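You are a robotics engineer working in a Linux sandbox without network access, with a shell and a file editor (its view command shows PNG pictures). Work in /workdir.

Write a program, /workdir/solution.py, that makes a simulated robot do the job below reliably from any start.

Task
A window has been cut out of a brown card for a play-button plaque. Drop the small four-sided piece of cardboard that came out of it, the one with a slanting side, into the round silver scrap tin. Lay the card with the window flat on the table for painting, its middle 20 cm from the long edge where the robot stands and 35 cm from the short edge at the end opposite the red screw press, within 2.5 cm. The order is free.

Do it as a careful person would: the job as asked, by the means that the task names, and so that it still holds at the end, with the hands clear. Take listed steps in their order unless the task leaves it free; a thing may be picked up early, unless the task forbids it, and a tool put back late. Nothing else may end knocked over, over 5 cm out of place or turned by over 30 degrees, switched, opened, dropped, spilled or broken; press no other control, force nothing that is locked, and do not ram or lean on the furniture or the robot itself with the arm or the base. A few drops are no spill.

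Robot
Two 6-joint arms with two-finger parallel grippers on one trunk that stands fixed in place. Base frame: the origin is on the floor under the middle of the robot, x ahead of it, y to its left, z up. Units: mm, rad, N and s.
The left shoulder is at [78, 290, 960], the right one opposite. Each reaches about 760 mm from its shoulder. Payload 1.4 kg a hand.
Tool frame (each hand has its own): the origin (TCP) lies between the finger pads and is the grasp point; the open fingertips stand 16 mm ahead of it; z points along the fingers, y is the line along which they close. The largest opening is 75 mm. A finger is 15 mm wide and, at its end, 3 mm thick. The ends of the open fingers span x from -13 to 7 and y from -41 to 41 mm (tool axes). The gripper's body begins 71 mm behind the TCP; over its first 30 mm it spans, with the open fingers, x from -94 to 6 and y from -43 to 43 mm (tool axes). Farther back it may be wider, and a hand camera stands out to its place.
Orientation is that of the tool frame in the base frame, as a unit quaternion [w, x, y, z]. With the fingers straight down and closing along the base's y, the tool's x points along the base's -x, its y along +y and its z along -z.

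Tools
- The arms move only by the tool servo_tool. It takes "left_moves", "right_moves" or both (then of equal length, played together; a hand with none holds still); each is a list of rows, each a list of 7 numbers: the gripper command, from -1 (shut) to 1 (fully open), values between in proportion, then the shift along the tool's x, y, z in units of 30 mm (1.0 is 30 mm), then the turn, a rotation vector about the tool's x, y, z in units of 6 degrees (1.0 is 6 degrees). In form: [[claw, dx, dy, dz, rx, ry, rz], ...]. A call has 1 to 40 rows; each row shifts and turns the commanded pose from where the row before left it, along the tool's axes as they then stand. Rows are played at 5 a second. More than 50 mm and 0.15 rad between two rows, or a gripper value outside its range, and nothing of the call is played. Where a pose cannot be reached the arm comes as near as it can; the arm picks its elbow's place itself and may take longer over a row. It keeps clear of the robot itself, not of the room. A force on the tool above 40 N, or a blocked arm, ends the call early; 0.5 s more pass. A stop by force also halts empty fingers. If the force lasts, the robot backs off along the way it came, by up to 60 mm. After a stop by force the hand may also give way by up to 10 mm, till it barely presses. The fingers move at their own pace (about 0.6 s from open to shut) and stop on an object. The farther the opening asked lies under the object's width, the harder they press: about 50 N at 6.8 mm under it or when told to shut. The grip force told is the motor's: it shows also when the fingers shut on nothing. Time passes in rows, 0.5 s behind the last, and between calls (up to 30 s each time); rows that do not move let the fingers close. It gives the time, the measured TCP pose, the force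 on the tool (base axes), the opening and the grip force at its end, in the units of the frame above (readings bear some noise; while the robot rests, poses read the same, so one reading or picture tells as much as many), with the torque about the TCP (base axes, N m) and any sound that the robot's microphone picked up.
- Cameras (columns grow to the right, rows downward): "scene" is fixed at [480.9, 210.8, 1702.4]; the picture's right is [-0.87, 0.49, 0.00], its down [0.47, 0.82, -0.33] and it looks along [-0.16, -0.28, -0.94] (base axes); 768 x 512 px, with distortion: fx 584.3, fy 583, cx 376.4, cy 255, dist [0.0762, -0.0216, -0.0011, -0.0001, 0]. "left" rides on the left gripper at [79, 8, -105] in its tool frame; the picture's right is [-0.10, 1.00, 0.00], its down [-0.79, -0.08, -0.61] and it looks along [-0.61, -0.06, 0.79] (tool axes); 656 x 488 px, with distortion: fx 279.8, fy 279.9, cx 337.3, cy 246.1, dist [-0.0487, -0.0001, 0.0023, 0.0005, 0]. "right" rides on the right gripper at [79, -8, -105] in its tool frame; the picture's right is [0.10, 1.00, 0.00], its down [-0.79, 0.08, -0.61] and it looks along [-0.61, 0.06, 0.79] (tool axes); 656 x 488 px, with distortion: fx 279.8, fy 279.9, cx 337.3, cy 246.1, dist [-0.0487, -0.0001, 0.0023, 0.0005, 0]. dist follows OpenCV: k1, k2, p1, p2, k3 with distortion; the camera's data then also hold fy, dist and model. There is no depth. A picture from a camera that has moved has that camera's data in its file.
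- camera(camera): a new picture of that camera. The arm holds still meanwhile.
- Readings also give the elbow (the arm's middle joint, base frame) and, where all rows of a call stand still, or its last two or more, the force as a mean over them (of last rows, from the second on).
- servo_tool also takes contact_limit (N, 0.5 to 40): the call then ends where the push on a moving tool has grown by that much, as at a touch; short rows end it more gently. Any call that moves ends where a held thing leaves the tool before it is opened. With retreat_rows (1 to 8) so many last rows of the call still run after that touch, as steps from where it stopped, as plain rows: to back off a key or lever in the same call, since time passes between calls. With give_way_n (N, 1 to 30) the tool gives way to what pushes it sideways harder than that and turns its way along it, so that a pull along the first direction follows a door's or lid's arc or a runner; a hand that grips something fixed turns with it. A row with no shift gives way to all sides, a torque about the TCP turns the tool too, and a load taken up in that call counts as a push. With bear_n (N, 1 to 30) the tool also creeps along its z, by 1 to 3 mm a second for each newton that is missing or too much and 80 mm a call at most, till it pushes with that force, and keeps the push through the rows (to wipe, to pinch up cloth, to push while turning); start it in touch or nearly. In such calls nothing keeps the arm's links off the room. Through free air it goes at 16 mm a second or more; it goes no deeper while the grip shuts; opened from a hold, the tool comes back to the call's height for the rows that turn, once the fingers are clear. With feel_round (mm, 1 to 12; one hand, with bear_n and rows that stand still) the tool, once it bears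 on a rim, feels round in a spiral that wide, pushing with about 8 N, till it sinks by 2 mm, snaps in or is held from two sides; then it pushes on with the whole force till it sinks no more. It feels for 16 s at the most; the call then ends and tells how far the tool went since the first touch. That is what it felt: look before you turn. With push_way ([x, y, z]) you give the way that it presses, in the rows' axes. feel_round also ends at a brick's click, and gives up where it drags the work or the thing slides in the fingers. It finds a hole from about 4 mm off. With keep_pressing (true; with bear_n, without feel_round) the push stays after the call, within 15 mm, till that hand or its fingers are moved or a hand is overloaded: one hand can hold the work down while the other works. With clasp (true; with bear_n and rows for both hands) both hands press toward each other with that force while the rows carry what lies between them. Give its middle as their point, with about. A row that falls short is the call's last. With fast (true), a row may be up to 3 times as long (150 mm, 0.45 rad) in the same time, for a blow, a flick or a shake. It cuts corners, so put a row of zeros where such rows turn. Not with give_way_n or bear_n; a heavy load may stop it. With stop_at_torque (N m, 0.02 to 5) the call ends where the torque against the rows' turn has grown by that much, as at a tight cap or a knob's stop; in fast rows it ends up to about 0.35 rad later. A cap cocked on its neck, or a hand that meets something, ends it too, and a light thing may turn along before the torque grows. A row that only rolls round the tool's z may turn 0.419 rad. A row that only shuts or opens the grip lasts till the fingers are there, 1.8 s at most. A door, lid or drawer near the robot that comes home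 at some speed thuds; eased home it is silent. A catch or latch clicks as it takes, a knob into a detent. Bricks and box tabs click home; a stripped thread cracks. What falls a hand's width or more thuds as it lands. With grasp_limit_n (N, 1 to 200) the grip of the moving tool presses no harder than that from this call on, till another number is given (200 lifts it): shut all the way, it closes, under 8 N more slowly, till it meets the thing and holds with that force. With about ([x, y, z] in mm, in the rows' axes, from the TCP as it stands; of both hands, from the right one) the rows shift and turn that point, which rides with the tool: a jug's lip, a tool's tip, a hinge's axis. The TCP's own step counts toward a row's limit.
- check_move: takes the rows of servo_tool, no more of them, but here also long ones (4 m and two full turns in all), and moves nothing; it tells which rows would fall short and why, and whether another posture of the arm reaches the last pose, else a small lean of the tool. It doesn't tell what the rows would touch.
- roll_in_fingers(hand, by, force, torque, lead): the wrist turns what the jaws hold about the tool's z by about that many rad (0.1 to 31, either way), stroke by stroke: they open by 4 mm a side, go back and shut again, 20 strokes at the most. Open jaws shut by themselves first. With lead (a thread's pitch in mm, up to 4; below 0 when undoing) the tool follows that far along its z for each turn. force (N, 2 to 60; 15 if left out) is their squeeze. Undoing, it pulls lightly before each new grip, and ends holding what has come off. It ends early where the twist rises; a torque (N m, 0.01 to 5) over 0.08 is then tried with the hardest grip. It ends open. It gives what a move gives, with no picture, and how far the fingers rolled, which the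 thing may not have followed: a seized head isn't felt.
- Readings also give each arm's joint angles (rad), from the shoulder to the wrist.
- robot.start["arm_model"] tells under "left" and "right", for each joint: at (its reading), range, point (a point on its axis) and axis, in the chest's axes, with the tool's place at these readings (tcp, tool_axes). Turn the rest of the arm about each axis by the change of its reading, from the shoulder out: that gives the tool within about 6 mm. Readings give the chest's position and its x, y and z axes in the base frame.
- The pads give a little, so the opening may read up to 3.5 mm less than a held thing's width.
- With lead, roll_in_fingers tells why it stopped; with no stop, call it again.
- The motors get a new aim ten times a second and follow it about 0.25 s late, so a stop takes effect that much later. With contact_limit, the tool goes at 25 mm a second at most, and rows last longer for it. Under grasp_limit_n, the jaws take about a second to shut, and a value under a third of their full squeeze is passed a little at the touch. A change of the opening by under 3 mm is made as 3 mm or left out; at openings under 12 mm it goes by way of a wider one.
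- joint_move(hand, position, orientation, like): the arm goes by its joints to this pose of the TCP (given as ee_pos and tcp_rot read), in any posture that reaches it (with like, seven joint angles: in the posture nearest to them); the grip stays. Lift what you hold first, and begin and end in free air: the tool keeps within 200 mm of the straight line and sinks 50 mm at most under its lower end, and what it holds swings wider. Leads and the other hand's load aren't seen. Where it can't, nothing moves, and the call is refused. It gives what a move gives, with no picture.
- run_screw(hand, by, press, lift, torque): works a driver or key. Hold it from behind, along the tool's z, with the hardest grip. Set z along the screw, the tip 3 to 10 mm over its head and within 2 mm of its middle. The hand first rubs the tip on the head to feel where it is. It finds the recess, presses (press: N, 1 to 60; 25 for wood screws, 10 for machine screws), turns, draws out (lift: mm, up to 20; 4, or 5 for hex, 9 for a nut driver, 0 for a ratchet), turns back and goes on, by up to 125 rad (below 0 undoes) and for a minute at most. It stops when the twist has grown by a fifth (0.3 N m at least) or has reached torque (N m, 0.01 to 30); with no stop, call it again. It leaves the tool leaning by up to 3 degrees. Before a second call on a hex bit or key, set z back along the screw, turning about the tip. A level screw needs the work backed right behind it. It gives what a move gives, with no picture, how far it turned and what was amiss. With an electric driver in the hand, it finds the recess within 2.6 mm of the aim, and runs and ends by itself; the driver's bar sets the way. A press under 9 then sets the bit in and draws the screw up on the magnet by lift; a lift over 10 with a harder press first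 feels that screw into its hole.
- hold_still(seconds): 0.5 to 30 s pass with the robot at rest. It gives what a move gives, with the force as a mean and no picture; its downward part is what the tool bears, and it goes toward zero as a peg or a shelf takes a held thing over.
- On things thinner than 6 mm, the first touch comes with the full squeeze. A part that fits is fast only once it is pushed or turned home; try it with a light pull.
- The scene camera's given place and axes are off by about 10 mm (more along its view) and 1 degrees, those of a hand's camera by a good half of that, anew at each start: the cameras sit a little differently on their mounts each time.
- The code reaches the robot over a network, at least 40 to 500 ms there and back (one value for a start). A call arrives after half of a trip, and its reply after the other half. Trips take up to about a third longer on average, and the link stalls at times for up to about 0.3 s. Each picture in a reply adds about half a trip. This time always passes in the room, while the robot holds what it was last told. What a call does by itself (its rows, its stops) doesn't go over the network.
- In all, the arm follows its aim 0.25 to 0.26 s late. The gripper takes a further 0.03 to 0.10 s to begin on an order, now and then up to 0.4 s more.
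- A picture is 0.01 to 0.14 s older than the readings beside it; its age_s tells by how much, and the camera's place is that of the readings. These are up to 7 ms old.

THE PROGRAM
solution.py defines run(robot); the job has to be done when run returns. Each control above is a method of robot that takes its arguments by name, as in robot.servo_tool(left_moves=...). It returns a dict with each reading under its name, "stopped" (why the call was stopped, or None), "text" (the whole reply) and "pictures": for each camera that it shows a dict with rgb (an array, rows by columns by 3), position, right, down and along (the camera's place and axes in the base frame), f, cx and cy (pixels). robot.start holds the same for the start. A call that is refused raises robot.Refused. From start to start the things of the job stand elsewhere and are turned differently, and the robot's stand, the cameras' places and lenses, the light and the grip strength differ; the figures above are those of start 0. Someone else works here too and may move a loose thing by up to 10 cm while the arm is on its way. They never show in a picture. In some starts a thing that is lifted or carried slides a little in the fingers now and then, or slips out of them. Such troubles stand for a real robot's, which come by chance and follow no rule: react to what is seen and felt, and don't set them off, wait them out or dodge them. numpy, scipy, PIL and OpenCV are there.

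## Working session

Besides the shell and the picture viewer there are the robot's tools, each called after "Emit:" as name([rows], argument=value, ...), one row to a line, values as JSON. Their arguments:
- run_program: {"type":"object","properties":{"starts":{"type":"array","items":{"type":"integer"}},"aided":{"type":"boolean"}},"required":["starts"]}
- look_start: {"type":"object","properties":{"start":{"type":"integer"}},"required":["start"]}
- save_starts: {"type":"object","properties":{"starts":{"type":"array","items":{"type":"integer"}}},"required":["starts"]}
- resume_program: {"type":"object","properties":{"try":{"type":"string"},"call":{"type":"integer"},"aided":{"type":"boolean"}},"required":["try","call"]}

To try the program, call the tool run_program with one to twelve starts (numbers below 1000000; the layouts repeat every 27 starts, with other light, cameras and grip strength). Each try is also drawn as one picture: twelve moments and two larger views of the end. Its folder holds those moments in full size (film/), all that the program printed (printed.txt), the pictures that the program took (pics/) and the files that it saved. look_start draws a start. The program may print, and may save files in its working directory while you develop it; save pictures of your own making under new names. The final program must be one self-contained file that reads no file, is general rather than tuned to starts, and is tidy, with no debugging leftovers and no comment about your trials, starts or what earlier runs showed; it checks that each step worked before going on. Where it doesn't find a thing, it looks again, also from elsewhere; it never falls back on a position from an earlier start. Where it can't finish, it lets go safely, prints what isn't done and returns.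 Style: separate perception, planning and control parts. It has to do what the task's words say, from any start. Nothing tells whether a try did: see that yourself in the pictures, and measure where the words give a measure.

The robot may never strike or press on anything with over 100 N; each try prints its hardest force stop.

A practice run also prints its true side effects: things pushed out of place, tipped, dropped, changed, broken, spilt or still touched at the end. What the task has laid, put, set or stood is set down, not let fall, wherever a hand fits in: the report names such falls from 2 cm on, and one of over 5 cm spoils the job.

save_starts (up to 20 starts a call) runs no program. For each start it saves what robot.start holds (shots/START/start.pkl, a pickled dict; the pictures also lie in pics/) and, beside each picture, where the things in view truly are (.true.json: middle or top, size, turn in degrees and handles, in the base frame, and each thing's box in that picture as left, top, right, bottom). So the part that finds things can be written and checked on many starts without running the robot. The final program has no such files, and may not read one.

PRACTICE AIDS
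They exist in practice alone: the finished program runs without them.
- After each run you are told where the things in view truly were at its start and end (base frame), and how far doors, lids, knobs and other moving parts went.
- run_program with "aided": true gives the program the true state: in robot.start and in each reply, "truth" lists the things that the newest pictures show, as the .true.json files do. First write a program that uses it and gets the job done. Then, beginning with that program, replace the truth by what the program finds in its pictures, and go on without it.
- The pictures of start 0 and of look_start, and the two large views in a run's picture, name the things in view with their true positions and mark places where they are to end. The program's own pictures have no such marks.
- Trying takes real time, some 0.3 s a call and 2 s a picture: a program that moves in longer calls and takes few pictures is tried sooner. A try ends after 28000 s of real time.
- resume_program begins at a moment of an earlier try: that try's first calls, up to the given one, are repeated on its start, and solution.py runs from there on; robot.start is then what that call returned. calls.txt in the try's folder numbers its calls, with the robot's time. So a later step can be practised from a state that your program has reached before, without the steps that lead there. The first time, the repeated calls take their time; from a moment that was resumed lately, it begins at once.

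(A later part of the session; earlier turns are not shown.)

```bash
cd /workdir && ls && wc -l src/*.py dev/*.py && cat src/a_head.py src/b_perception.py
```

```text
dev
pics
runs
shots
solution.py
src
start0
view
   171 src/a_head.py
   467 src/b_perception.py
   172 src/c_planning.py
   151 src/d_control.py
   374 src/e_job.py
    11 dev/collect.py
    34 dev/data.py
    29 dev/exp1.py
     9 dev/exp2.py
     7 dev/exp3.py
    33 dev/exp4.py
    32 dev/exp_head.py
    57 dev/lib0.py
    56 dev/lib0_gamma.py
    15 dev/logsheet.py
    15 dev/mk2.py
    39 dev/mkdata.py
    14 dev/ps.py
    37 dev/shape.py
    43 dev/shape2.py
    11 dev/sheet.py
    21 dev/t1.py
    25 dev/t2.py
    23 dev/t3.py
    14 dev/t4.py
    21 dev/t5.py
    12 dev/table.py
    20 dev/tb.py
    15 dev/td.py
    23 dev/te.py
    11 dev/te2.py
    26 dev/tf.py
    21 dev/tf2.py
    22 dev/tips.py
    31 dev/tt.py
    13 dev/tt2.py
    63 dev/z_debug.py
  2138 total
"""Drop the cardboard cut-out into the scrap tin and lay the window card at its place.

Parts: things and geometry, perception, planning, control, the job.
Units are mm, rad, N and s; places are in the robot's base frame.
"""
from dataclasses import dataclass, replace

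import cv2
import numpy as np
from scipy import ndimage
from scipy.optimize import least_squares
from scipy.spatial.transform import Rotation

# ======================================================================================
# The things of the job and the hand
# ======================================================================================

# Outlines about each thing's middle: outer ones run anticlockwise, the window clockwise.
CUT_OUT = [np.array([[-29.5, -24.7], [2.2, -24.7], [8.8, -13.0], [24.3, 10.4],
                     [29.4, 23.7], [-28.0, 24.7]])]
WINDOW_CARD = [np.array([[-54.0, -36.2], [54.0, -35.7], [54.3, 34.4], [-54.2, 36.3]]),
               np.array([[-36.8, 23.7], [19.2, 22.6], [14.8, 10.4], [-0.9, -13.3],
                         [-7.5, -24.6], [-38.4, -24.5]])]
SHAPES = {"cut-out": CUT_OUT, "card": WINDOW_CARD}
THICKNESS = 2.6
TIN_RADIUS, TIN_WALL, TIN_HEIGHT = 38.0, 2.0, 42.0
BROADER_THAN_OFFCUTS = 19.0

FROM_LONG_EDGE, FROM_SHORT_EDGE, TOLERANCE = 200.0, 350.0, 25.0

FULL_OPENING = 75.0
TIP = np.array([0.0, 0.0, 16.0])              # between the fingertips, tool frame
TIP_CORNER = np.array([5.3, 39.5, 16.0])      # of an open finger, as its camera sees it
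BODY_POINTS = np.array([[x, y, z] for x in (-94, 6) for y in (-43, 43) for z in (-71, -101)], float)
CAMERA_POINTS = np.array([[x, y, z] for x in (60, 80, 100) for y in (-25, 0, 25)
                          for z in (-92, -110, -128)], float)
HOVER = 55.0                                  # fingertips over the table for the close look
OVER_TIN = 50.0                               # above the dropping pose for the look at the tin
RELEASE = 8.0                                 # opening beyond a thing's width that lets it go
CARRY = 11.0                                  # the card over the table on its way
PINCH_FORCE = 8.0
SIDES = {"left": 1.0, "right": -1.0}
UP = np.array([0.0, 0.0, 1.0])
deg = np.radians


# ======================================================================================
# Geometry
# ======================================================================================

def turn(rotvec):
    return cv2.Rodrigues(np.array(rotvec, float))[0]


def rotvec_of(matrix):
    return Rotation.from_matrix(matrix).as_rotvec()


def turn2(angle):
    c, s = np.cos(angle), np.sin(angle)
    return np.array([[c, -s], [s, c]])


def heading(vector):
    return np.arctan2(vector[1], vector[0])


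def wrap(angle):
    return (angle + np.pi) % (2 * np.pi) - np.pi


def norm(vector):
    return np.linalg.norm(vector, axis=-1)


@dataclass
class Pose:
    R: np.ndarray
    p: np.ndarray

    def __matmul__(self, other):
        return Pose(self.R @ other.R, self.R @ other.p + self.p)

    def inverse(self):
        return Pose(self.R.T, -self.R.T @ self.p)

    def apply(self, points):
        return points @ self.R.T + self.p

    def shifted(self, shift):
        return Pose(self.R, self.p + shift)


def turn_about(point, rotvec):
    R = turn(rotvec)
    return Pose(R, point - R @ point)


def sides_of(loops):
    """Start and end points of all sides of these polygons."""
    return np.vstack(loops), np.vstack([np.roll(loop, -1, axis=0) for loop in loops])


def offsets_from_sides(points, starts, ends):
    """Signed distance of each point from the nearest of these 2-d segments."""
    length = norm(ends - starts)
    way = (ends - starts) / length[:, None]
    d = points[:, None] - starts[None]
    along = (d * way).sum(axis=2)
    across = d[..., 0] * way[:, 1] - d[..., 1] * way[:, 0]
    distance = np.hypot(across, np.maximum(0.0, np.maximum(-along, along - length)))
    nearest = np.arange(len(points)), distance.argmin(axis=1)
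    return np.copysign(distance[nearest], across[nearest])


def distance_outside(points, loops):
    """Distance of each point from these polygons; below zero within them."""
    starts, ends = sides_of(loops)
    winding = wrap(heading((ends[None] - points[:, None]).T) - heading((starts[None] - points[:, None]).T))
    return abs(offsets_from_sides(points, starts, ends)) * np.where(winding.sum(axis=0) > np.pi, -1.0, 1.0)


def square_grid(reach, step):
    return np.stack(np.meshgrid(*[np.arange(-reach, reach + step / 2, step)] * 2, indexing="ij"), axis=-1)


def points_round(loop, step):
    return np.vstack([np.linspace(a, b, max(1, int(norm(b - a) / step)), endpoint=False)
                      for a, b in zip(*sides_of([loop]))])


def finger_points(opening):
    """For each finger, points all over it, in the tool frame."""
    points = []
    for back in np.r_[0.0:60.0:4.0, 60.0:120.0:10.0]:
        far = np.interp(back, [0, 26, 38, 46, 54, 60], [-7, -32, -47, -61, -83, -94])
        thick = np.interp(back, [0, 18, 70], [3, 7, 26])
        points += [[x, y, TIP[2] - back] for x in np.linspace(far, 7.0, int((7 - far) / 5) + 1)
                   for y in (opening / 2, opening / 2 + thick)]
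    return np.array(points), np.array(points) * [1.0, -1.0, 1.0]


def hand_points(opening):
    return np.vstack([*finger_points(opening), CAMERA_POINTS])


@dataclass
class Flat:
    """A piece of cardboard lying on the table."""
    shape: list
    xy: np.ndarray
    yaw: float
    mirrored: bool = False

    def place(self, local):
        return (np.asarray(local) * [1.0, -1.0 if self.mirrored else 1.0]) @ turn2(self.yaw).T + self.xy

    def loops(self):
        return [self.place(loop[::-1] if self.mirrored else loop) for loop in self.shape]


@dataclass
class Edge:
    """An edge of the table top: the line inward . xy = offset."""
    inward: np.ndarray
    offset: float

    def distance(self, xy):
        return xy @ self.inward - self.offset


# ======================================================================================
# Perception
# ======================================================================================

OFF_PICTURE = -99.0
GOOD_FIT = 0.5                # pixels between an outline and its model, in the mean


class View:
    """A picture with the pose of its camera (axes: right, down, along)."""

    def __init__(self, picture):
        rgb = np.asarray(picture["rgb"], np.float32)
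        self.f = picture["f"]
        self.K = np.array([[self.f, 0.0, picture["cx"]],
                           [0.0, picture.get("fy", self.f), picture["cy"]], [0.0, 0.0, 1.0]])
        self.dist = np.array(picture.get("dist", np.zeros(5)), float)
        axes = np.array([picture["right"], picture["down"], picture["along"]], float).T
        self.pose = Pose(turn(rotvec_of(axes)), np.array(picture["position"], float))
        self.smooth = cv2.GaussianBlur(rgb, (0, 0), 0.7)
        self.blue_light = cv2.GaussianBlur((rgb[..., 2] / 255.0) ** 2.2, (0, 0), 0.7)
        self.outlines = brown_outlines(self)
        self.free = np.pad(np.ones(np.subtract(rgb.shape[:2], 4), np.uint8), 2)

    def rays(self, pixels):
        """Pixels as undistorted points at depth 1."""
        until = (cv2.TERM_CRITERIA_COUNT | cv2.TERM_CRITERIA_EPS, 30, 1e-9)
        pixels = np.asarray(pixels, float).reshape(-1, 1, 2)
        return cv2.undistortPointsIter(pixels, self.K, self.dist, None, None, until).reshape(-1, 2)

    def on_plane(self, rays, z):
        """Where the rays meet the level plane at height z; far away if they don't."""
        ways = np.c_[rays, np.ones(len(rays))] @ self.pose.R.T
        reach = (self.pose.p[2] - z) / np.maximum(-ways[:, 2], 1e-3)
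        return self.pose.p[:2] + ways[:, :2] * reach[:, None]

    def pixels(self, points, pose=None):
        """Pixels of these points; those beyond the lens's field come out off the picture."""
        local = (pose or self.pose).inverse().apply(points)
        x, y = (local[:, :2] / np.maximum(local[:, 2:], 1e-3)).T
        k1, k2, p1, p2, k3 = self.dist
        r2 = np.minimum(x * x + y * y, 9.0)
        gain = 1.0 + r2 * (k1 + r2 * (k2 + r2 * k3))
        bent = np.c_[x * gain + 2 * p1 * x * y + p2 * (r2 + 2 * x * x),
                     y * gain + p1 * (r2 + 2 * y * y) + 2 * p2 * x * y]
        field = 1.3 * norm(self.K[:2, 2]) / self.f
        return np.where((r2 < field ** 2)[:, None], bent * np.diag(self.K)[:2] + self.K[:2, 2], OFF_PICTURE)

    def hide(self, points):
        """Notes that the solid which these points span blocks the view."""
        pixels = self.pixels(points)
        hull = cv2.convexHull(pixels[pixels[:, 0] != OFF_PICTURE].astype(np.int32))
        cv2.fillConvexPoly(self.free, hull, 0)
        cv2.polylines(self.free, [hull], True, 0, 16)

    def shows(self, pixels):
        return sample(self.free, pixels) > 0

    def colours(self, pixels):
        """Colours at these pixels; black off the picture."""
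        return np.stack([sample(self.smooth[..., k], pixels) for k in range(3)], axis=-1)

    def colours_at(self, xy, z, pose=None):
        """Colours of these points of the level plane at height z."""
        flat = xy.reshape(-1, 2)
        return self.colours(self.pixels(np.c_[flat, np.full(len(flat), z)], pose).reshape(xy.shape))


def sample(image, pixels):
    return ndimage.map_coordinates(image, [pixels[..., 1], pixels[..., 0]], order=1)


def warmth(rgb):
    return (rgb[..., 0] - rgb[..., 2]) / (rgb[..., 0] + rgb[..., 2] + 20.0)


def is_brown(rgb):
    return (warmth(rgb) > 0.13) & (rgb[..., 0] > 70)


def robust(misses, scale):
    """Residuals whose squares grow only slowly beyond the scale."""
    return np.sign(misses) * np.sqrt(np.log1p((misses / scale) ** 2))


def normals_of(curve):
    tangent = np.roll(curve, -2, axis=0) - np.roll(curve, 2, axis=0)
    return np.c_[-tangent[:, 1], tangent[:, 0]] / (norm(tangent)[:, None] + 1e-9)


# ---------------------------------------------------------------------------- cardboard

def brown_outlines(view):
    """For each brown patch, the rays through its boundary where that borders on the pale table."""
    count, labels, stats, _ = cv2.connectedComponentsWithStats(is_brown(view.smooth).astype(np.uint8))
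    outlines = []
    for label in range(1, count):
        if stats[label, cv2.CC_STAT_AREA] < 120:
            continue
        contours, _ = cv2.findContours((labels == label).astype(np.uint8),
                                       cv2.RETR_CCOMP, cv2.CHAIN_APPROX_NONE)
        parts = [sharp_boundary(view, c[:, 0].astype(float)) for c in contours if len(c) >= 20]
        if sum(map(len, parts)) >= 40:
            outlines.append(view.rays(np.vstack(parts)))
    return outlines


def sharp_boundary(view, contour):
    """Moves a contour's points onto the rise in blue from the cardboard to the table."""
    contour = ndimage.gaussian_filter1d(contour, 1.5, axis=0, mode="wrap")
    normals = normals_of(contour)
    steps = np.arange(-3.0, 6.01, 0.25)
    blue = sample(view.blue_light, contour[:, None] + normals[:, None] * steps[:, None])
    rise, middles = np.diff(blue, axis=1), steps[1:] - 0.125
    near_peak = abs(middles - middles[rise.argmax(axis=1)][:, None]) < 2.0
    weight = np.clip(rise - 0.3 * rise.max(axis=1, keepdims=True), 0.0, None) * near_peak
    shift = weight @ middles / (weight.sum(axis=1) + 1e-9)
    beyond = blue[:, -6:].min(axis=1)
    clear = (beyond > 2.2 * blue[:, :4].mean(axis=1)) & (beyond > 0.12) & (shift > -1.5) & (shift < 4.0)
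    return (contour + normals * shift[:, None])[clear]


def silhouette(flat, camera, table_z):
    """The flat's sides as the camera sees them: the lower rim of those that face it."""
    starts, ends = sides_of(flat.loops())
    way, to_camera = ends - starts, camera.p[:2] - starts
    facing = to_camera[:, 0] * way[:, 1] > to_camera[:, 1] * way[:, 0]
    z = table_z + np.where(facing, 0.0, THICKNESS)
    seen = [(np.c_[xy, z] - camera.p) @ camera.R for xy in (starts, ends)]
    return [s[:, :2] / np.maximum(s[:, 2:], 1.0) for s in seen]


def rough_matches(points, shape):
    """The best few placings of the shape on these table points, by a search over a grid."""
    cells = square_grid(130.0, 2.0)
    gap = abs(offsets_from_sides(cells.reshape(-1, 2), *sides_of(shape))).reshape(cells.shape[:2])
    gap = np.minimum(gap, 8.0)
    points = points[::max(1, len(points) // 60)]
    middle = points.mean(axis=0)
    shifts = square_grid(32.0, 4.0).reshape(-1, 2)
    matches = []
    for mirrored in (False, True):
        flip = np.array([1.0, -1.0 if mirrored else 1.0])
        for yaw in deg(np.arange(-180.0, 180.0, 6.0)):
            local = ((points - middle) @ turn2(yaw) * flip)[None] + shifts[:, None]
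            index = np.clip(np.rint((local + 130.0) / 2.0).astype(int), 0, len(gap) - 1)
            cost = gap[index[..., 0], index[..., 1]].mean(axis=1)
            xy = middle - turn2(yaw) @ (shifts[cost.argmin()] * flip)
            matches.append((cost.min(), Flat(shape, xy, yaw, mirrored)))
    best = []
    for cost, flat in sorted(matches, key=lambda match: match[0]):
        if cost < 4.5 and all(flat.mirrored != other.mirrored or abs(wrap(flat.yaw - other.yaw)) > 0.4
                              for other in best):
            best.append(flat)
    return best[:3]


@dataclass
class Sighting:
    """A flat fitted to an outline, with what that tells of the camera's lean and the table."""
    flat: Flat
    outline: np.ndarray
    lean: np.ndarray
    table_z: float
    misfit: float = np.inf


def fit_flats(view, sightings, lean_sd, height_sd):
    """Fits the flats' places, the camera's lean and the table's height to the outlines together."""
    lean, table_z = sightings[0].lean, sightings[0].table_z
    outlines = [s.outline[::max(1, len(s.outline) // 200)] for s in sightings]

    def unpack(x):
        camera = Pose(turn([x[0] / 100, x[1] / 100, 0.0]) @ view.pose.R, view.pose.p)
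        flats = [Flat(s.flat.shape, place[:2], place[2] / 50, s.flat.mirrored)
                 for s, place in zip(sightings, x[3:].reshape(-1, 3))]
        return camera, table_z + x[2], flats

    def misses(x):
        camera, z, flats = unpack(x)
        return [view.f * offsets_from_sides(outline, *silhouette(flat, camera, z))
                for flat, outline in zip(flats, outlines)]

    def residuals(x, scale):
        return np.r_[0.6 * robust(np.concatenate(misses(x)), scale), x[:2] / 100 / lean_sd, x[2] / height_sd]

    x = np.r_[lean[:2] * 100, 0.0, np.concatenate([[*s.flat.xy, s.flat.yaw * 50] for s in sightings])]
    for scale in (3.0, 0.5):
        x = least_squares(residuals, x, args=(scale,), method="lm", diff_step=1e-6,
                          xtol=1e-5, ftol=1e-4, max_nfev=400).x
    camera, z, flats = unpack(x)
    fitted = []
    for sighting, flat, miss in zip(sightings, flats, misses(x)):
        true = np.mean(abs(miss) < 1.0) > 0.8 and is_borne_out(view, flat, sighting.outline, camera, z)
        fitted.append(Sighting(flat, sighting.outline, np.r_[x[:2] / 100, 0.0], z,
                               np.minimum(abs(miss), 2.0).mean() if true else np.inf))
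    return fitted


def is_borne_out(view, flat, outline, camera, table_z):
    """Whether the flat is seen well, shows along its loops, and is brown just where it should be.

    Seen from near, where a mistake is unlikely, the fingers may hide more of it."""
    sight = np.r_[flat.xy, table_z] - camera.p
    pixel = norm(sight) ** 2 / -sight[2] / view.f
    least = np.interp(pixel, [0.9, 1.5], [0.6, 0.85])
    for loop in flat.loops():
        rim = points_round(loop, 4.0)
        seen = camera.inverse().apply(np.c_[rim, np.full(len(rim), table_z + THICKNESS / 2)])
        gap = norm((seen[:, :2] / seen[:, 2:])[:, None] - outline[None]).min(axis=1)
        if np.mean(gap * seen[:, 2] < 1.5 + 1.5 * seen[:, 2] / view.f) < least:
            return False
    cells = flat.xy + square_grid(70.0, 3.0).reshape(-1, 2)
    outside = distance_outside(cells, flat.loops())
    brown = is_brown(view.colours_at(cells, table_z + THICKNESS, camera))
    return (pixel < 3.2 and brown[outside < -2.5].mean() > least
            and brown[(outside > 2.0 + 2.0 * pixel) & (outside < 14.0)].mean() < 0.12)


def find_flat(view, shape, table_z, lean_sd, height_sd):
    """The sighting of this shape that fits best, or None. Without table_z, its size gives that."""
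    area = cv2.contourArea(shape[0].astype(np.float32))
    best = None
    for outline in view.outlines:
        z = view.pose.p[2] - 100.0 if table_z is None else table_z
        points = view.on_plane(outline, z)
        share = cv2.contourArea(cv2.convexHull(points.astype(np.float32))) / area
        if table_z is None:
            z = view.pose.p[2] - 100.0 / np.sqrt(max(share, 1e-9))
            points, share = view.on_plane(outline, z), 1.0
        if not (0.5 < share < 1.7 and 500.0 < z < 950.0 and norm(points.mean(axis=0)) < 1000.0):
            continue
        for flat in rough_matches(points, shape):
            fitted, = fit_flats(view, [Sighting(flat, outline, np.zeros(3), z)], lean_sd, height_sd)
            plausible = abs(fitted.table_z - z) < 4 * height_sd and norm(fitted.lean) < 4 * lean_sd + 0.02
            if plausible and fitted.misfit < (best.misfit if best else GOOD_FIT):
                best = fitted
    return best


def find_flats(view, names, table_z, lean_sd, height_sd):
    """Sightings of these flats that agree on the camera's lean and the table's height."""
    found = {name: find_flat(view, SHAPES[name], table_z, lean_sd, height_sd) for name in names}
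    found = dict(sorted(((name, s) for name, s in found.items() if s), key=lambda item: -len(item[1].outline)))
    if len(found) > 1:
        together = fit_flats(view, list(found.values()), lean_sd, height_sd)
        if all(sighting.misfit < GOOD_FIT for sighting in together):
            return dict(zip(found, together))
    return dict(list(found.items())[:1])


# ---------------------------------------------------------------------------- fingertips

def find_fingertip(brightness, guess):
    """The end of the dark finger that points up the picture near this pixel, or None."""
    zoom = 4
    left, top = int(guess[0]) - 45, int(guess[1]) - 45
    window = cv2.resize(brightness[top:top + 110, left:left + 90], None, fx=zoom, fy=zoom,
                        interpolation=cv2.INTER_CUBIC)
    finger, ground = np.percentile(window[-10 * zoom:], 10), np.percentile(window, 65)
    count, labels, stats, _ = cv2.connectedComponentsWithStats(
        (window < 0.55 * finger + 0.45 * ground).astype(np.uint8))
    if count < 2 or ground < 1.5 * finger:
        return None
    rows, columns = np.nonzero(labels == 1 + stats[1:, cv2.CC_STAT_AREA].argmax())
    end = rows < rows.min() + 2 * zoom
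    lower = (rows > rows.min() + 9 * zoom) & (rows <= rows.min() + 10 * zoom)
    if rows.min() == 0 or np.ptp(columns[end]) > 9 * zoom or not 4 < lower.sum() / zoom ** 2 < 18:
        return None
    return np.array([left + (columns[end].mean() + 0.5) / zoom - 0.5, top + rows.min() / zoom - 0.5])


def mount_from_fingertips(views, nominal):
    """The camera's pose in the tool frame, from pictures of the open fingers; None if unclear."""
    view = views[-1]
    brightness = np.max([v.smooth.max(axis=2) for v in views], axis=0)
    corners = TIP_CORNER * [[1, -1, 1], [1, 1, 1]]
    expected = nominal.inverse().apply(corners)
    tips = [find_fingertip(brightness, view.K[:2] @ point / point[2]) for point in expected]
    if tips[0] is None or tips[1] is None:
        return None
    rays = view.rays(tips)

    def mount(x):
        return nominal @ Pose(turn(x[:3] * deg(0.4)), x[3:] * [4.0, 4.0, 6.0])

    def residuals(x):
        seen = mount(x).inverse().apply(corners)
        return np.r_[(seen[:, :2] / seen[:, 2:] - rays).ravel() * view.f / 0.25, x]

    fit = least_squares(residuals, np.zeros(6))
    return mount(fit.x) if norm(fit.fun) < 6.5 else None


# ---------------------------------------------------------------------------------- tin

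def circle(radius, count):
    angles = np.linspace(0.0, 2 * np.pi, count, endpoint=False)
    return radius * np.c_[np.cos(angles), np.sin(angles)]


def rim_candidates(view, rim_z):
    """Places where the picture, laid onto the rim's plane, shows a circle of the tin's size."""
    step = 2.0
    grid = np.stack(np.meshgrid(np.arange(150.0, 900.0, step), np.arange(-650.0, 650.0, step),
                                indexing="ij"), axis=-1)
    light = np.log(view.colours_at(grid, rim_z).mean(axis=2) + 20.0)
    gx, gy = (ndimage.gaussian_filter(light, 1.0, order=order) for order in ((1, 0), (0, 1)))
    strength = gx * gx + gy * gy + 0.02 ** 2
    u, v = np.meshgrid(*[np.arange(-50.0, 51.0, step)] * 2, indexing="ij")
    ring = np.exp(-0.5 * ((np.hypot(u, v) - TIN_RADIUS) / 2.0) ** 2)
    ring /= ring.sum()
    angle = 2 * np.arctan2(v, u)
    score = (cv2.filter2D((gx * gx - gy * gy) / strength, -1, ring * np.cos(angle))
             + cv2.filter2D(2 * gx * gy / strength, -1, ring * np.sin(angle)))
    peaks = (score == ndimage.maximum_filter(score, 15)) & (score > 0.25)
    return grid[peaks][np.argsort(-score[peaks])][:8]


def fit_rim(view, middle, height_sd):
    """Fits the rim's middle to the picture's edges. Gives it, the share of the rim that is
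    in free view, and the share that shows as an edge."""
    rim = np.c_[circle(TIN_RADIUS + 0.6, 90), np.zeros(90)]
    light = np.log(view.smooth.mean(axis=2) + 20.0)
    pixel = norm(middle - view.pose.p) / view.f
    guess = middle
    for span in (6.0, 3.0, 2.0):
        curve = view.pixels(middle + rim)
        normals, free = normals_of(curve), view.shows(curve)
        steps = np.linspace(-1.0, 1.0, 25) * max(2.0, span / pixel)
        slope = np.gradient(sample(light, curve[:, None] + normals[:, None] * steps[:, None]), steps, axis=1)
        found = curve + normals * steps[slope.argmax(axis=1)][:, None]
        clear = (slope.max(axis=1) > 0.03) & view.shows(found)
        if clear.sum() < 20:
            return middle, 0.0, 0.0

        def misses(centre):
            return ((view.pixels(centre + rim) - found) * normals).sum(axis=1)[clear] * pixel

        middle = least_squares(lambda c: np.r_[robust(misses(c), 1.0), 4.0 * (c[2] - guess[2]) / height_sd],
                               middle).x
    return middle, free.mean(), np.sum(abs(misses(middle)) < max(1.2, pixel)) / len(rim)


def colours_by_tin(view, tin, offsets, z):
    """Colours of these points beside the tin's axis, scaled so that the table round it is grey 180."""
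    ring = view.colours_at(tin[:2] + np.vstack([circle(55.0, 60), circle(70.0, 60)]), tin[2])
    light = ring.mean(axis=1)
    table = np.median(ring[light >= np.median(light)], axis=0)
    return 180.0 * view.colours_at(tin[:2] + offsets, z) / np.maximum(table, 60.0)


def looks_like_tin(view, middle):
    """Whether the circle is grey metal in shade, perhaps with brown scraps, amid pale table."""
    inside = colours_by_tin(view, middle, np.vstack([circle(r, 40) for r in range(6, 37, 3)]), middle[2])
    around = colours_by_tin(view, middle, circle(44.0, 60), middle[2])
    light, warm = inside.mean(axis=1), warmth(inside) > 0.12
    grey = ~warm & (np.ptp(inside, axis=1) < 0.3 * inside.max(axis=1))
    varied = np.percentile(light, 95) > 1.5 * np.percentile(light, 5)
    return (np.median(light) < 120.0 and varied and np.mean(warmth(around) > 0.12) < 0.3
            and grey.mean() > 0.1 and (grey | warm).mean() > 0.8)


def find_tin(view, table_z, height_sd):
    """The middle of the tin's rim, or None."""
    rim_z = table_z + TIN_HEIGHT
    best, best_share = None, 0.65
    for xy in rim_candidates(view, rim_z):
        middle, _, share = fit_rim(view, np.r_[xy, rim_z], height_sd)
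        sight = view.pose.p - middle
        if (share > best_share and abs(middle[2] - rim_z) < 3 * height_sd
                and sight[2] > 0.4 * norm(sight) and looks_like_tin(view, middle)):
            best, best_share = middle, share
    return best


def follow_tin(view, expected):
    """The middle of the rim, seen from near and perhaps half hidden; None if it isn't about there."""
    fits = [fit_rim(view, expected + np.r_[shift, 0.0], 4.0) for shift in np.vstack([[0.0, 0.0], circle(8.0, 4)])]
    middle, free, share = max(fits, key=lambda fit: fit[2])
    print("DBG follow", (middle - expected).round(1), round(free, 2), round(share, 2))
    return middle if share > max(0.25, 0.6 * free) and norm(middle - expected) < 20.0 else None


def broadest_scrap(view, tin):
    """The width of the broadest piece of cardboard that lies well within the tin."""
    cells = square_grid(40.0, 1.0)
    z = tin[2] - TIN_HEIGHT / 2
    colours = colours_by_tin(view, tin, cells, z)
    to_rim = (tin[2] - z) / (view.pose.p[2] - z) * (view.pose.p[:2] - tin[:2] - cells)
    brown = (warmth(colours) > 0.21) & (norm(cells + to_rim) < TIN_RADIUS) & (norm(cells) < TIN_RADIUS)
    if not brown.any():
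        return 0.0
    brown &= colours[..., 0] > 0.6 * np.percentile(colours[brown][:, 0], 90)
    return 2.0 * ndimage.distance_transform_edt(brown)[norm(cells) < 20.0].max()


# ---------------------------------------------------------------------- table and press

def table_border(view, flat, table_z):
    """Where the bare top ends along rays that fan out from this flat, and which ends are in clear sight."""
    span, reach = 8, np.arange(20.0, 600.0, 1.5)
    ways = circle(1.0, 540)
    points = flat.xy + ways[:, None] * reach[:, None]
    pixels = view.pixels(np.c_[points.reshape(-1, 2), np.full(points.size // 2, table_z)]).reshape(points.shape)
    light = ndimage.uniform_filter1d(np.log(view.colours(pixels) + 20.0), 3, axis=1)
    light = np.dstack([light.mean(axis=2), 1.7 * (light[..., 0] - light[..., 2])])
    hidden = ~view.shows(pixels)
    step = (abs(light[:, span:] - light[:, :-span]).max(axis=2) > 0.09) | hidden[:, span:]
    step[:, :45] &= (distance_outside(points[:, :45].reshape(-1, 2), flat.loops()[:1]) > 12.0).reshape(-1, 45)
    step[:, -span:] = True
    rays, window = np.arange(len(ways))[:, None], step.argmax(axis=1)[:, None] + np.arange(span + 4)
    window = np.minimum(window, len(reach) - 1)
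    slope = abs(np.gradient(light[rays, window], axis=1)).max(axis=2)
    first_steep = (slope > 0.7 * slope.max(axis=1, keepdims=True)).argmax(axis=1)
    ends = points[rays[:, 0], window[:, 0] + first_steep]
    return ends, ~hidden[rays, window].any(axis=1) & (slope.max(axis=1) > 0.014) & (window[:, -1] < len(reach) - span)


def find_edge(ends, clear, inward, spread):
    """The straight edge, facing about this way, at which many rays end and which few pass; or None."""
    best, support = None, 25
    for angle in heading(inward) + np.arange(-spread, spread, deg(0.5)):
        way = turn2(angle)[:, 0]
        depth = ends @ way
        offsets = np.arange(depth.min(), np.median(depth), 1.0)[:, None]
        counts = np.sum(clear & (abs(depth - offsets) < 2.0), axis=1)
        if counts.max(initial=0) > support:
            best, support = Edge(way, offsets[counts.argmax(), 0]), counts.max()
    if best is None or np.sum(best.distance(ends) < -8.0) > support:
        return None
    for reach in (4.0, 2.5):
        points = ends[clear & (abs(best.distance(ends)) < reach)]
        middle = points.mean(axis=0)
        along, across = np.linalg.svd(points - middle, full_matrices=False)[2]
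        way = across * np.sign(across @ best.inward)
        best = Edge(way, middle @ way)
    gaps = np.diff(np.sort(points @ along))
    return best if gaps[gaps < 15.0].sum() > 110.0 else None


def table_edges(view, flat, table_z, press_way=None):
    """The long edge by the robot and the short edge away from the press; None where not seen."""
    ends, clear = table_border(view, flat, table_z)
    long_edge = find_edge(ends, clear, np.array([1.0, 0.0]), deg(35))
    if long_edge is None or press_way is None:
        return long_edge, None
    inward = turn2(np.pi / 2) @ long_edge.inward
    clear &= long_edge.distance(ends) > 8.0
    return long_edge, find_edge(ends, clear, inward * np.sign(inward @ press_way), deg(4))


def red_patch(view):
    """The way to the largest deep red thing in the picture, and the solid angle that it fills."""
    r, g, b = np.moveaxis(view.smooth, 2, 0)
    red = (r > 45) & (r > 1.7 * g) & (r > 1.45 * b) & (g < 1.15 * b + 5)
    count, labels = cv2.connectedComponents(cv2.dilate(red.astype(np.uint8), np.ones((15, 15), np.uint8)))
    best = UP, 0.0
    for label in range(1, count):
        rows, columns = np.nonzero(red & (labels == label))
        ways = np.c_[view.rays(np.c_[columns, rows]), np.ones(len(rows))]
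        size = np.sum(norm(ways) ** -3.0) / view.f ** 2
        if size > best[1]:
            best = view.pose.R @ ways.mean(axis=0), size
    return best
```

```bash
cd /workdir && cat src/c_planning.py src/d_control.py
```

```text
# ======================================================================================
# Planning
# ======================================================================================

class Chain:
    """The kinematics of one arm, in the base frame."""

    def __init__(self, start, side):
        model = start["arm_model"][side]
        chest = Pose(np.array(start["chest axes"], float).T, np.array(start["chest position"], float))
        self.moving = [i for i, axis in enumerate(model["axis"]) if any(axis)]
        self.at, self.limits, points, axes = (np.array(model[key], float)[self.moving]
                                              for key in ("at", "range", "point", "axis"))
        self.points = chest.apply(points)
        self.shoulder = self.points[0, :2]
        self.axes = axes @ chest.R.T / norm(axes)[:, None]
        self.tool = chest @ Pose(turn(rotvec_of(np.array(model["tool_axes"]).T)), np.array(model["tcp"]))
        self.limits[2, 0] = max(self.limits[2, 0], 0.35)      # keep the elbow bent

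    def forward(self, joints):
        """The tool's pose, the joints' axes and a point on each."""
        link, axes, points = Pose(np.eye(3), np.zeros(3)), [], []
        for point, axis, change in zip(self.points, self.axes, joints - self.at):
            axes.append(link.R @ axis)
            points.append(link.apply(point))
            link = link @ turn_about(point, axis * change)
        return link @ self.tool, np.array(axes), np.array(points)

    def solve(self, target):
        """Joint angles for this pose of the tool, or None."""
        joints = self.at.copy()
        for _ in range(30):
            tool, axes, points = self.forward(joints)
            miss = np.r_[target.p - tool.p, 200.0 * rotvec_of(target.R @ tool.R.T)]
            if norm(miss) < 0.5:
                return joints
            jacobian = np.c_[np.cross(axes, tool.p - points), 200.0 * axes]
            step = np.linalg.solve(jacobian @ jacobian.T + 50.0 * np.eye(6), jacobian @ miss)
            joints += step * min(1.0, 0.5 / abs(step).max())
            joints[2] = max(joints[2], 0.1)
        return None

    def reaches(self, target, margin=0.13):
        joints = self.solve(target)
        return joints is not None and min((joints - self.limits[:, 0]).min(),
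                                          (self.limits[:, 1] - joints).min()) > margin

    def bearing(self, xy):
        return heading(xy[:2] - self.shoulder)


def orientation(yaw, pitch, roll=0.0):
    """Fingers down, rolled, swung forward by pitch, and facing yaw; the camera is behind them."""
    return turn(UP * yaw) @ np.diag([-1.0, 1.0, -1.0]) @ turn([0.0, -pitch, 0.0]) @ turn([roll, 0.0, 0.0])


def gap_to_tin(points, tin):
    """The least distance between these points and the tin's wall."""
    if tin is None:
        return np.inf
    beside = abs(norm(points[:, :2] - tin[:2]) - TIN_RADIUS - TIN_WALL / 2)
    return np.hypot(beside, np.maximum(points[:, 2] - tin[2], 0.0)).min() - TIN_WALL / 2


def viewing_pose(chain, mount, point, distance, least_pitch):
    """The steepest pose in reach whose camera sees the point just clear of the fingertips."""
    for pitch in np.arange(least_pitch, deg(56), deg(5)):
        R = orientation(0.0, pitch)
        sight = R @ mount.R @ [0.0, -np.sin(deg(17)), np.cos(deg(17))]
        pose = Pose(R, point - distance * sight - R @ mount.p)
        if chain.reaches(pose):
            return pose
    return None


@dataclass
class Grip:
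    """A way to pinch a flat with the fingertips down on the table, in the flat's own frame."""
    point: tuple
    across: float        # direction of the line along which the fingers close
    width: float
    opening: float       # of the fingers as they come down
    pitch: float = 0.0
    flipped: bool = False

    def pose(self, flat, table_z):
        line = flat.place(turn2(self.across)[:, 0]) - flat.xy
        R = orientation(heading(line) + (np.pi / 2 if self.flipped else -np.pi / 2), self.pitch)
        lowest = TIP + [min(5.0, 25.0 * self.pitch), 0.0, 0.0]
        return Pose(R, np.r_[flat.place(self.point), table_z] - R @ lowest)


CUT_OUT_GRIPS = [Grip((-11.0, 0.0), np.pi / 2, 49.0, 68.0)]
CARD_GRIPS = [Grip((-4.0, 29.3), np.pi / 2, 12.5, 36.0), Grip((-22.0, 29.6), np.pi / 2, 12.5, 36.0),
              Grip((-23.0, -30.3), np.pi / 2, 11.5, 36.0)]


def grip_choices(grips):
    """All variants of these grips, the most upright first."""
    for pitch in deg(np.arange(0.0, 41.0, 5.0)):
        for grip in grips:
            for flipped in (False, True):
                yield replace(grip, pitch=pitch, flipped=flipped)


def is_feasible(chain, grip, flat, table_z, tin, gap):
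    pose = grip.pose(flat, table_z)
    return (abs(wrap(heading(-pose.R[:, 0]) - chain.bearing(pose.p))) < deg(110)
            and gap_to_tin(pose.apply(hand_points(grip.opening)), tin) > gap
            and chain.reaches(pose) and chain.reaches(pose.shifted(UP * HOVER)))


def plan_pick(chain, flat, table_z, tin):
    """A grip for the cut-out, or None."""
    for gap in (14.0, 9.0, 5.0):
        for grip in grip_choices(CUT_OUT_GRIPS):
            if is_feasible(chain, grip, flat, table_z, tin, gap):
                return grip
    return None


def is_way_clear(grip, card, laid, table_z, tin, gap):
    """Whether the card and the hand pass the tin on the straight way between these places."""
    for share in np.linspace(0.2, 1.0, 5):
        between = replace(card, xy=card.xy + share * (laid.xy - card.xy), yaw=card.yaw + share * (laid.yaw - card.yaw))
        rim = np.insert(points_round(between.loops()[0], 5.0), 2, table_z, axis=1)
        if gap_to_tin(np.vstack([rim, grip.pose(between, table_z).apply(hand_points(grip.opening))]), tin) < gap:
            return False
    return True


def plan_lay(chain, card, goal, table_z, tin):
    """A grip for the card and how the card is to lie at the goal, or None."""
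    for gap in (14.0, 6.0):
        grips = [grip for grip in grip_choices(CARD_GRIPS) if is_feasible(chain, grip, card, table_z, tin, gap)]
        options = [(grip, change) for grip in grips for change in deg([0, -15, 15, -30, 30, -50, 50, -70, 70, -90, 90])]
        for grip, change in sorted(options, key=lambda option: option[0].pitch + 0.5 * abs(option[1])):
            laid = replace(card, xy=goal, yaw=card.yaw + change)
            if (is_way_clear(grip, card, laid, table_z, tin, gap)
                    and is_feasible(chain, grip, laid, table_z, tin, gap)):
                return grip, laid
    return None


def plan_drop(chain, held, width, tin):
    """The pose in which the held outline (tool frame) dips aslant into the tin, or None."""
    hand, table_z = hand_points(width + RELEASE), tin[2] - TIN_HEIGHT
    options = []
    for yaw in chain.bearing(tin) + deg([0, -20, 20, -45, 45]):
        for pitch in deg([30, 40, 45, 50, 55]):
            for roll in deg([0, -15, 15, -30, 30]):
                R = orientation(yaw, pitch, roll)
                piece = held @ R.T
                middle, radius = cv2.minEnclosingCircle(piece[:, :2].astype(np.float32))
                pose = Pose(R, np.r_[tin[:2] - middle, table_z + 16.0 - piece[:, 2].min()])
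                while gap_to_tin(pose.apply(hand), tin) < 7.0 or pose.apply(hand)[:, 2].min() < table_z + 20.0:
                    pose = pose.shifted(2.0 * UP)
                dip = tin[2] - pose.apply(held)[:, 2].min()
                merit = (min(TIN_RADIUS - radius, 7.0) + 0.15 * min(dip, 15.0)
                         - 2.0 * abs(roll) - 2.0 * pitch - abs(yaw - chain.bearing(tin)))
                options.append((merit, pose))
    for _, pose in sorted(options, key=lambda option: -option[0]):
        if chain.reaches(pose) and chain.reaches(pose.shifted(UP * OVER_TIN)):
            return pose
    return None


def goal_between(long_edge, short_edge):
    return np.linalg.solve([long_edge.inward, short_edge.inward],
                           [long_edge.offset + FROM_LONG_EDGE, short_edge.offset + FROM_SHORT_EDGE])


# ======================================================================================
# Control
# ======================================================================================

@dataclass
class Load:
    """What a hand holds."""
    name: str
    width: float
    outline: np.ndarray      # in the tool frame
    origin: Pose             # of the tool when it took hold


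class Arm:
    """One arm: its moves, its camera, and what has been learnt of the errors of its readings."""

    def __init__(self, robot, side):
        self.robot, self.side = robot, side
        self.chain = Chain(robot.start, side)
        self.take_readings(robot.start)
        self.command, self.asked_opening = self.read, FULL_OPENING
        self.open_views = [View(robot.start["pictures"][side])]
        self.given_mount = self.read.inverse() @ self.open_views[0].pose
        self.mount, self.mount_known = self.given_mount, False
        self.wrist_errors, self.lean_sd, self.yaw_known = np.zeros(3), deg(3.0), False
        self.table_z, self.height_sd = None, 20.0
        self.load = None

    def take_readings(self, reply):
        w, x, y, z = reply[self.side + "_tcp_rot"]
        self.read = Pose(Rotation.from_quat([x, y, z, w]).as_matrix(),
                         np.array(reply[self.side + "_ee_pos"], float))
        self.joints = np.array(reply[self.side + "_joint angles"], float)[self.chain.moving]
        self.opening = reply[self.side + "_opening"]

    # The tool truly stands turned about its TCP, as if the wrist joints read wrong.

    def wrist_axes(self, joints):
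        return self.chain.forward(joints)[1][3:].T

    @property
    def tool(self):
        return Pose(turn(self.wrist_axes(self.joints) @ self.wrist_errors) @ self.read.R, self.read.p)

    def reading_for(self, target):
        joints = self.chain.solve(target)
        axes = self.wrist_axes(self.joints if joints is None else joints)
        return Pose(turn(-axes @ self.wrist_errors) @ target.R, target.p)

    def learn_turn(self, rotvec):
        self.wrist_errors += np.linalg.lstsq(self.wrist_axes(self.joints), rotvec, rcond=0.1)[0]

    def picture(self):
        """A new view from the hand's camera, with the camera's corrected pose."""
        view = View(self.robot.camera(camera=self.side)["pictures"][self.side])
        self.read = view.pose @ self.given_mount.inverse()
        if not self.mount_known and self.opening > FULL_OPENING - 0.5:
            self.open_views.append(view)
            mount = mount_from_fingertips(self.open_views, self.given_mount) if len(self.open_views) > 2 else None
            if mount is not None:
                self.mount, self.mount_known = mount, True
        view.pose = self.tool @ self.mount
        for part in (*finger_points(self.opening), BODY_POINTS):
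            view.hide(self.tool.apply(part))
        if self.load:
            view.hide(self.tool.apply(self.load.outline))
        return view

    def play(self, command, pace, rests=0, **limits):
        """Leads the commanded pose straight to this one, pace mm a row. False if cut short."""
        shift, rotvec = command.p - self.command.p, rotvec_of(self.command.R.T @ command.R)
        count = int(np.clip(np.ceil(max(norm(shift) / pace, norm(rotvec) / min(0.12, 0.008 * pace))), 1, 36))
        claw = 2.0 * self.asked_opening / FULL_OPENING - 1.0
        rows = [[claw, *(shift @ self.command.R @ turn(rotvec * i / count) / count / 30.0),
                 *(rotvec / count / deg(6.0))] for i in range(count)]
        rows += [[claw] + [0.0] * 6] * rests
        reply = self.robot.servo_tool(**{self.side + "_moves": np.array(rows).tolist()}, **limits)
        self.take_readings(reply)
        whole = not reply["stopped"] and "out of reach" not in reply["text"]
        if not whole:
            print("DBG short:", [l for l in reply["text"].split("\n") if "reach" in l or "stopped" in l])
        self.command = command if whole else self.read
        return whole

    def move(self, target, pace=30.0):
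        return self.play(self.reading_for(target), pace)

    def shift(self, shift, pace=12.0):
        return self.play(self.command.shifted(shift), pace)

    def settle(self, target, within, height_within=np.inf, angle_within=deg(0.6)):
        """Takes up what the soft joints leave between the tool and the target."""
        for _ in range(6):
            tool = self.tool
            shift, rotvec = target.p - tool.p, rotvec_of(target.R @ tool.R.T)
            if abs(shift[2]) < height_within:
                shift[2] = 0.0
            tilt = rotvec @ tool.R * [1.0, 0.4, 0.4]
            print("DBG settle", shift.round(1), np.degrees(rotvec @ tool.R).round(1))
            if norm(shift) < within and norm(tilt) < angle_within:
                return True
            if not self.play(Pose(turn(rotvec) @ self.command.R, self.command.p + shift), 12.0):
                return False
        return norm(shift) < 2 * within and norm(tilt) < 2 * angle_within

    def glide(self, target, step=45.0):
        """Goes straight to the target in short stretches, each steered by where the tool is."""
        start = self.tool
        rotvec = rotvec_of(target.R @ start.R.T)
        count = int(np.ceil(max(norm(target.p - start.p) / step, norm(rotvec) / deg(15), 1.0)))
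        lag = (self.command.p - self.read.p) * [1.0, 1.0, 0.0]
        for share in np.arange(1, count + 1) / count:
            aim = self.reading_for(Pose(turn(share * rotvec) @ start.R, start.p + share * (target.p - start.p)))
            if not self.play(Pose(aim.R @ self.read.R.T @ self.command.R, aim.p + lag), 12.0):
                return False
            lag = self.command.p - self.read.p
        return True

    def rise(self, height):
        """Goes straight up till the TCP is at about this height."""
        target = Pose(self.tool.R, np.r_[self.read.p[:2], height])
        if self.read.p[2] < height - 3.0:
            return self.move(target.shifted(7.0 * UP), 12.0)
        return True

    def holds(self, width):
        return abs(self.opening - width + 1.0) < 4.5

    def set_fingers(self, opening, **limits):
        self.asked_opening = opening
        return self.play(self.command, 30.0, rests=2, **limits)

    def release(self, opening):
        self.set_fingers(min(opening, FULL_OPENING))
        self.load = None

    def touch_down(self, expected_z, enough=-np.inf):
        """Lowers the hand till the table stops it, or till it is no higher than enough."""
        drop = max(self.read.p[2] - expected_z + 4.0, self.command.p[2] - expected_z + 7.0)
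        for _ in range(5):
            before = self.read.p[2]
            if not self.shift(-drop * UP, pace=4.0):
                return False
            print("DBG touch", drop, self.read.p[2] - expected_z, self.command.p[2] - expected_z)
            stopped = drop <= 4.0 and before - self.read.p[2] < 0.7 and self.read.p[2] < expected_z + 5.0
            if stopped or self.read.p[2] < enough:
                return True
            drop = 4.0
        return False
```

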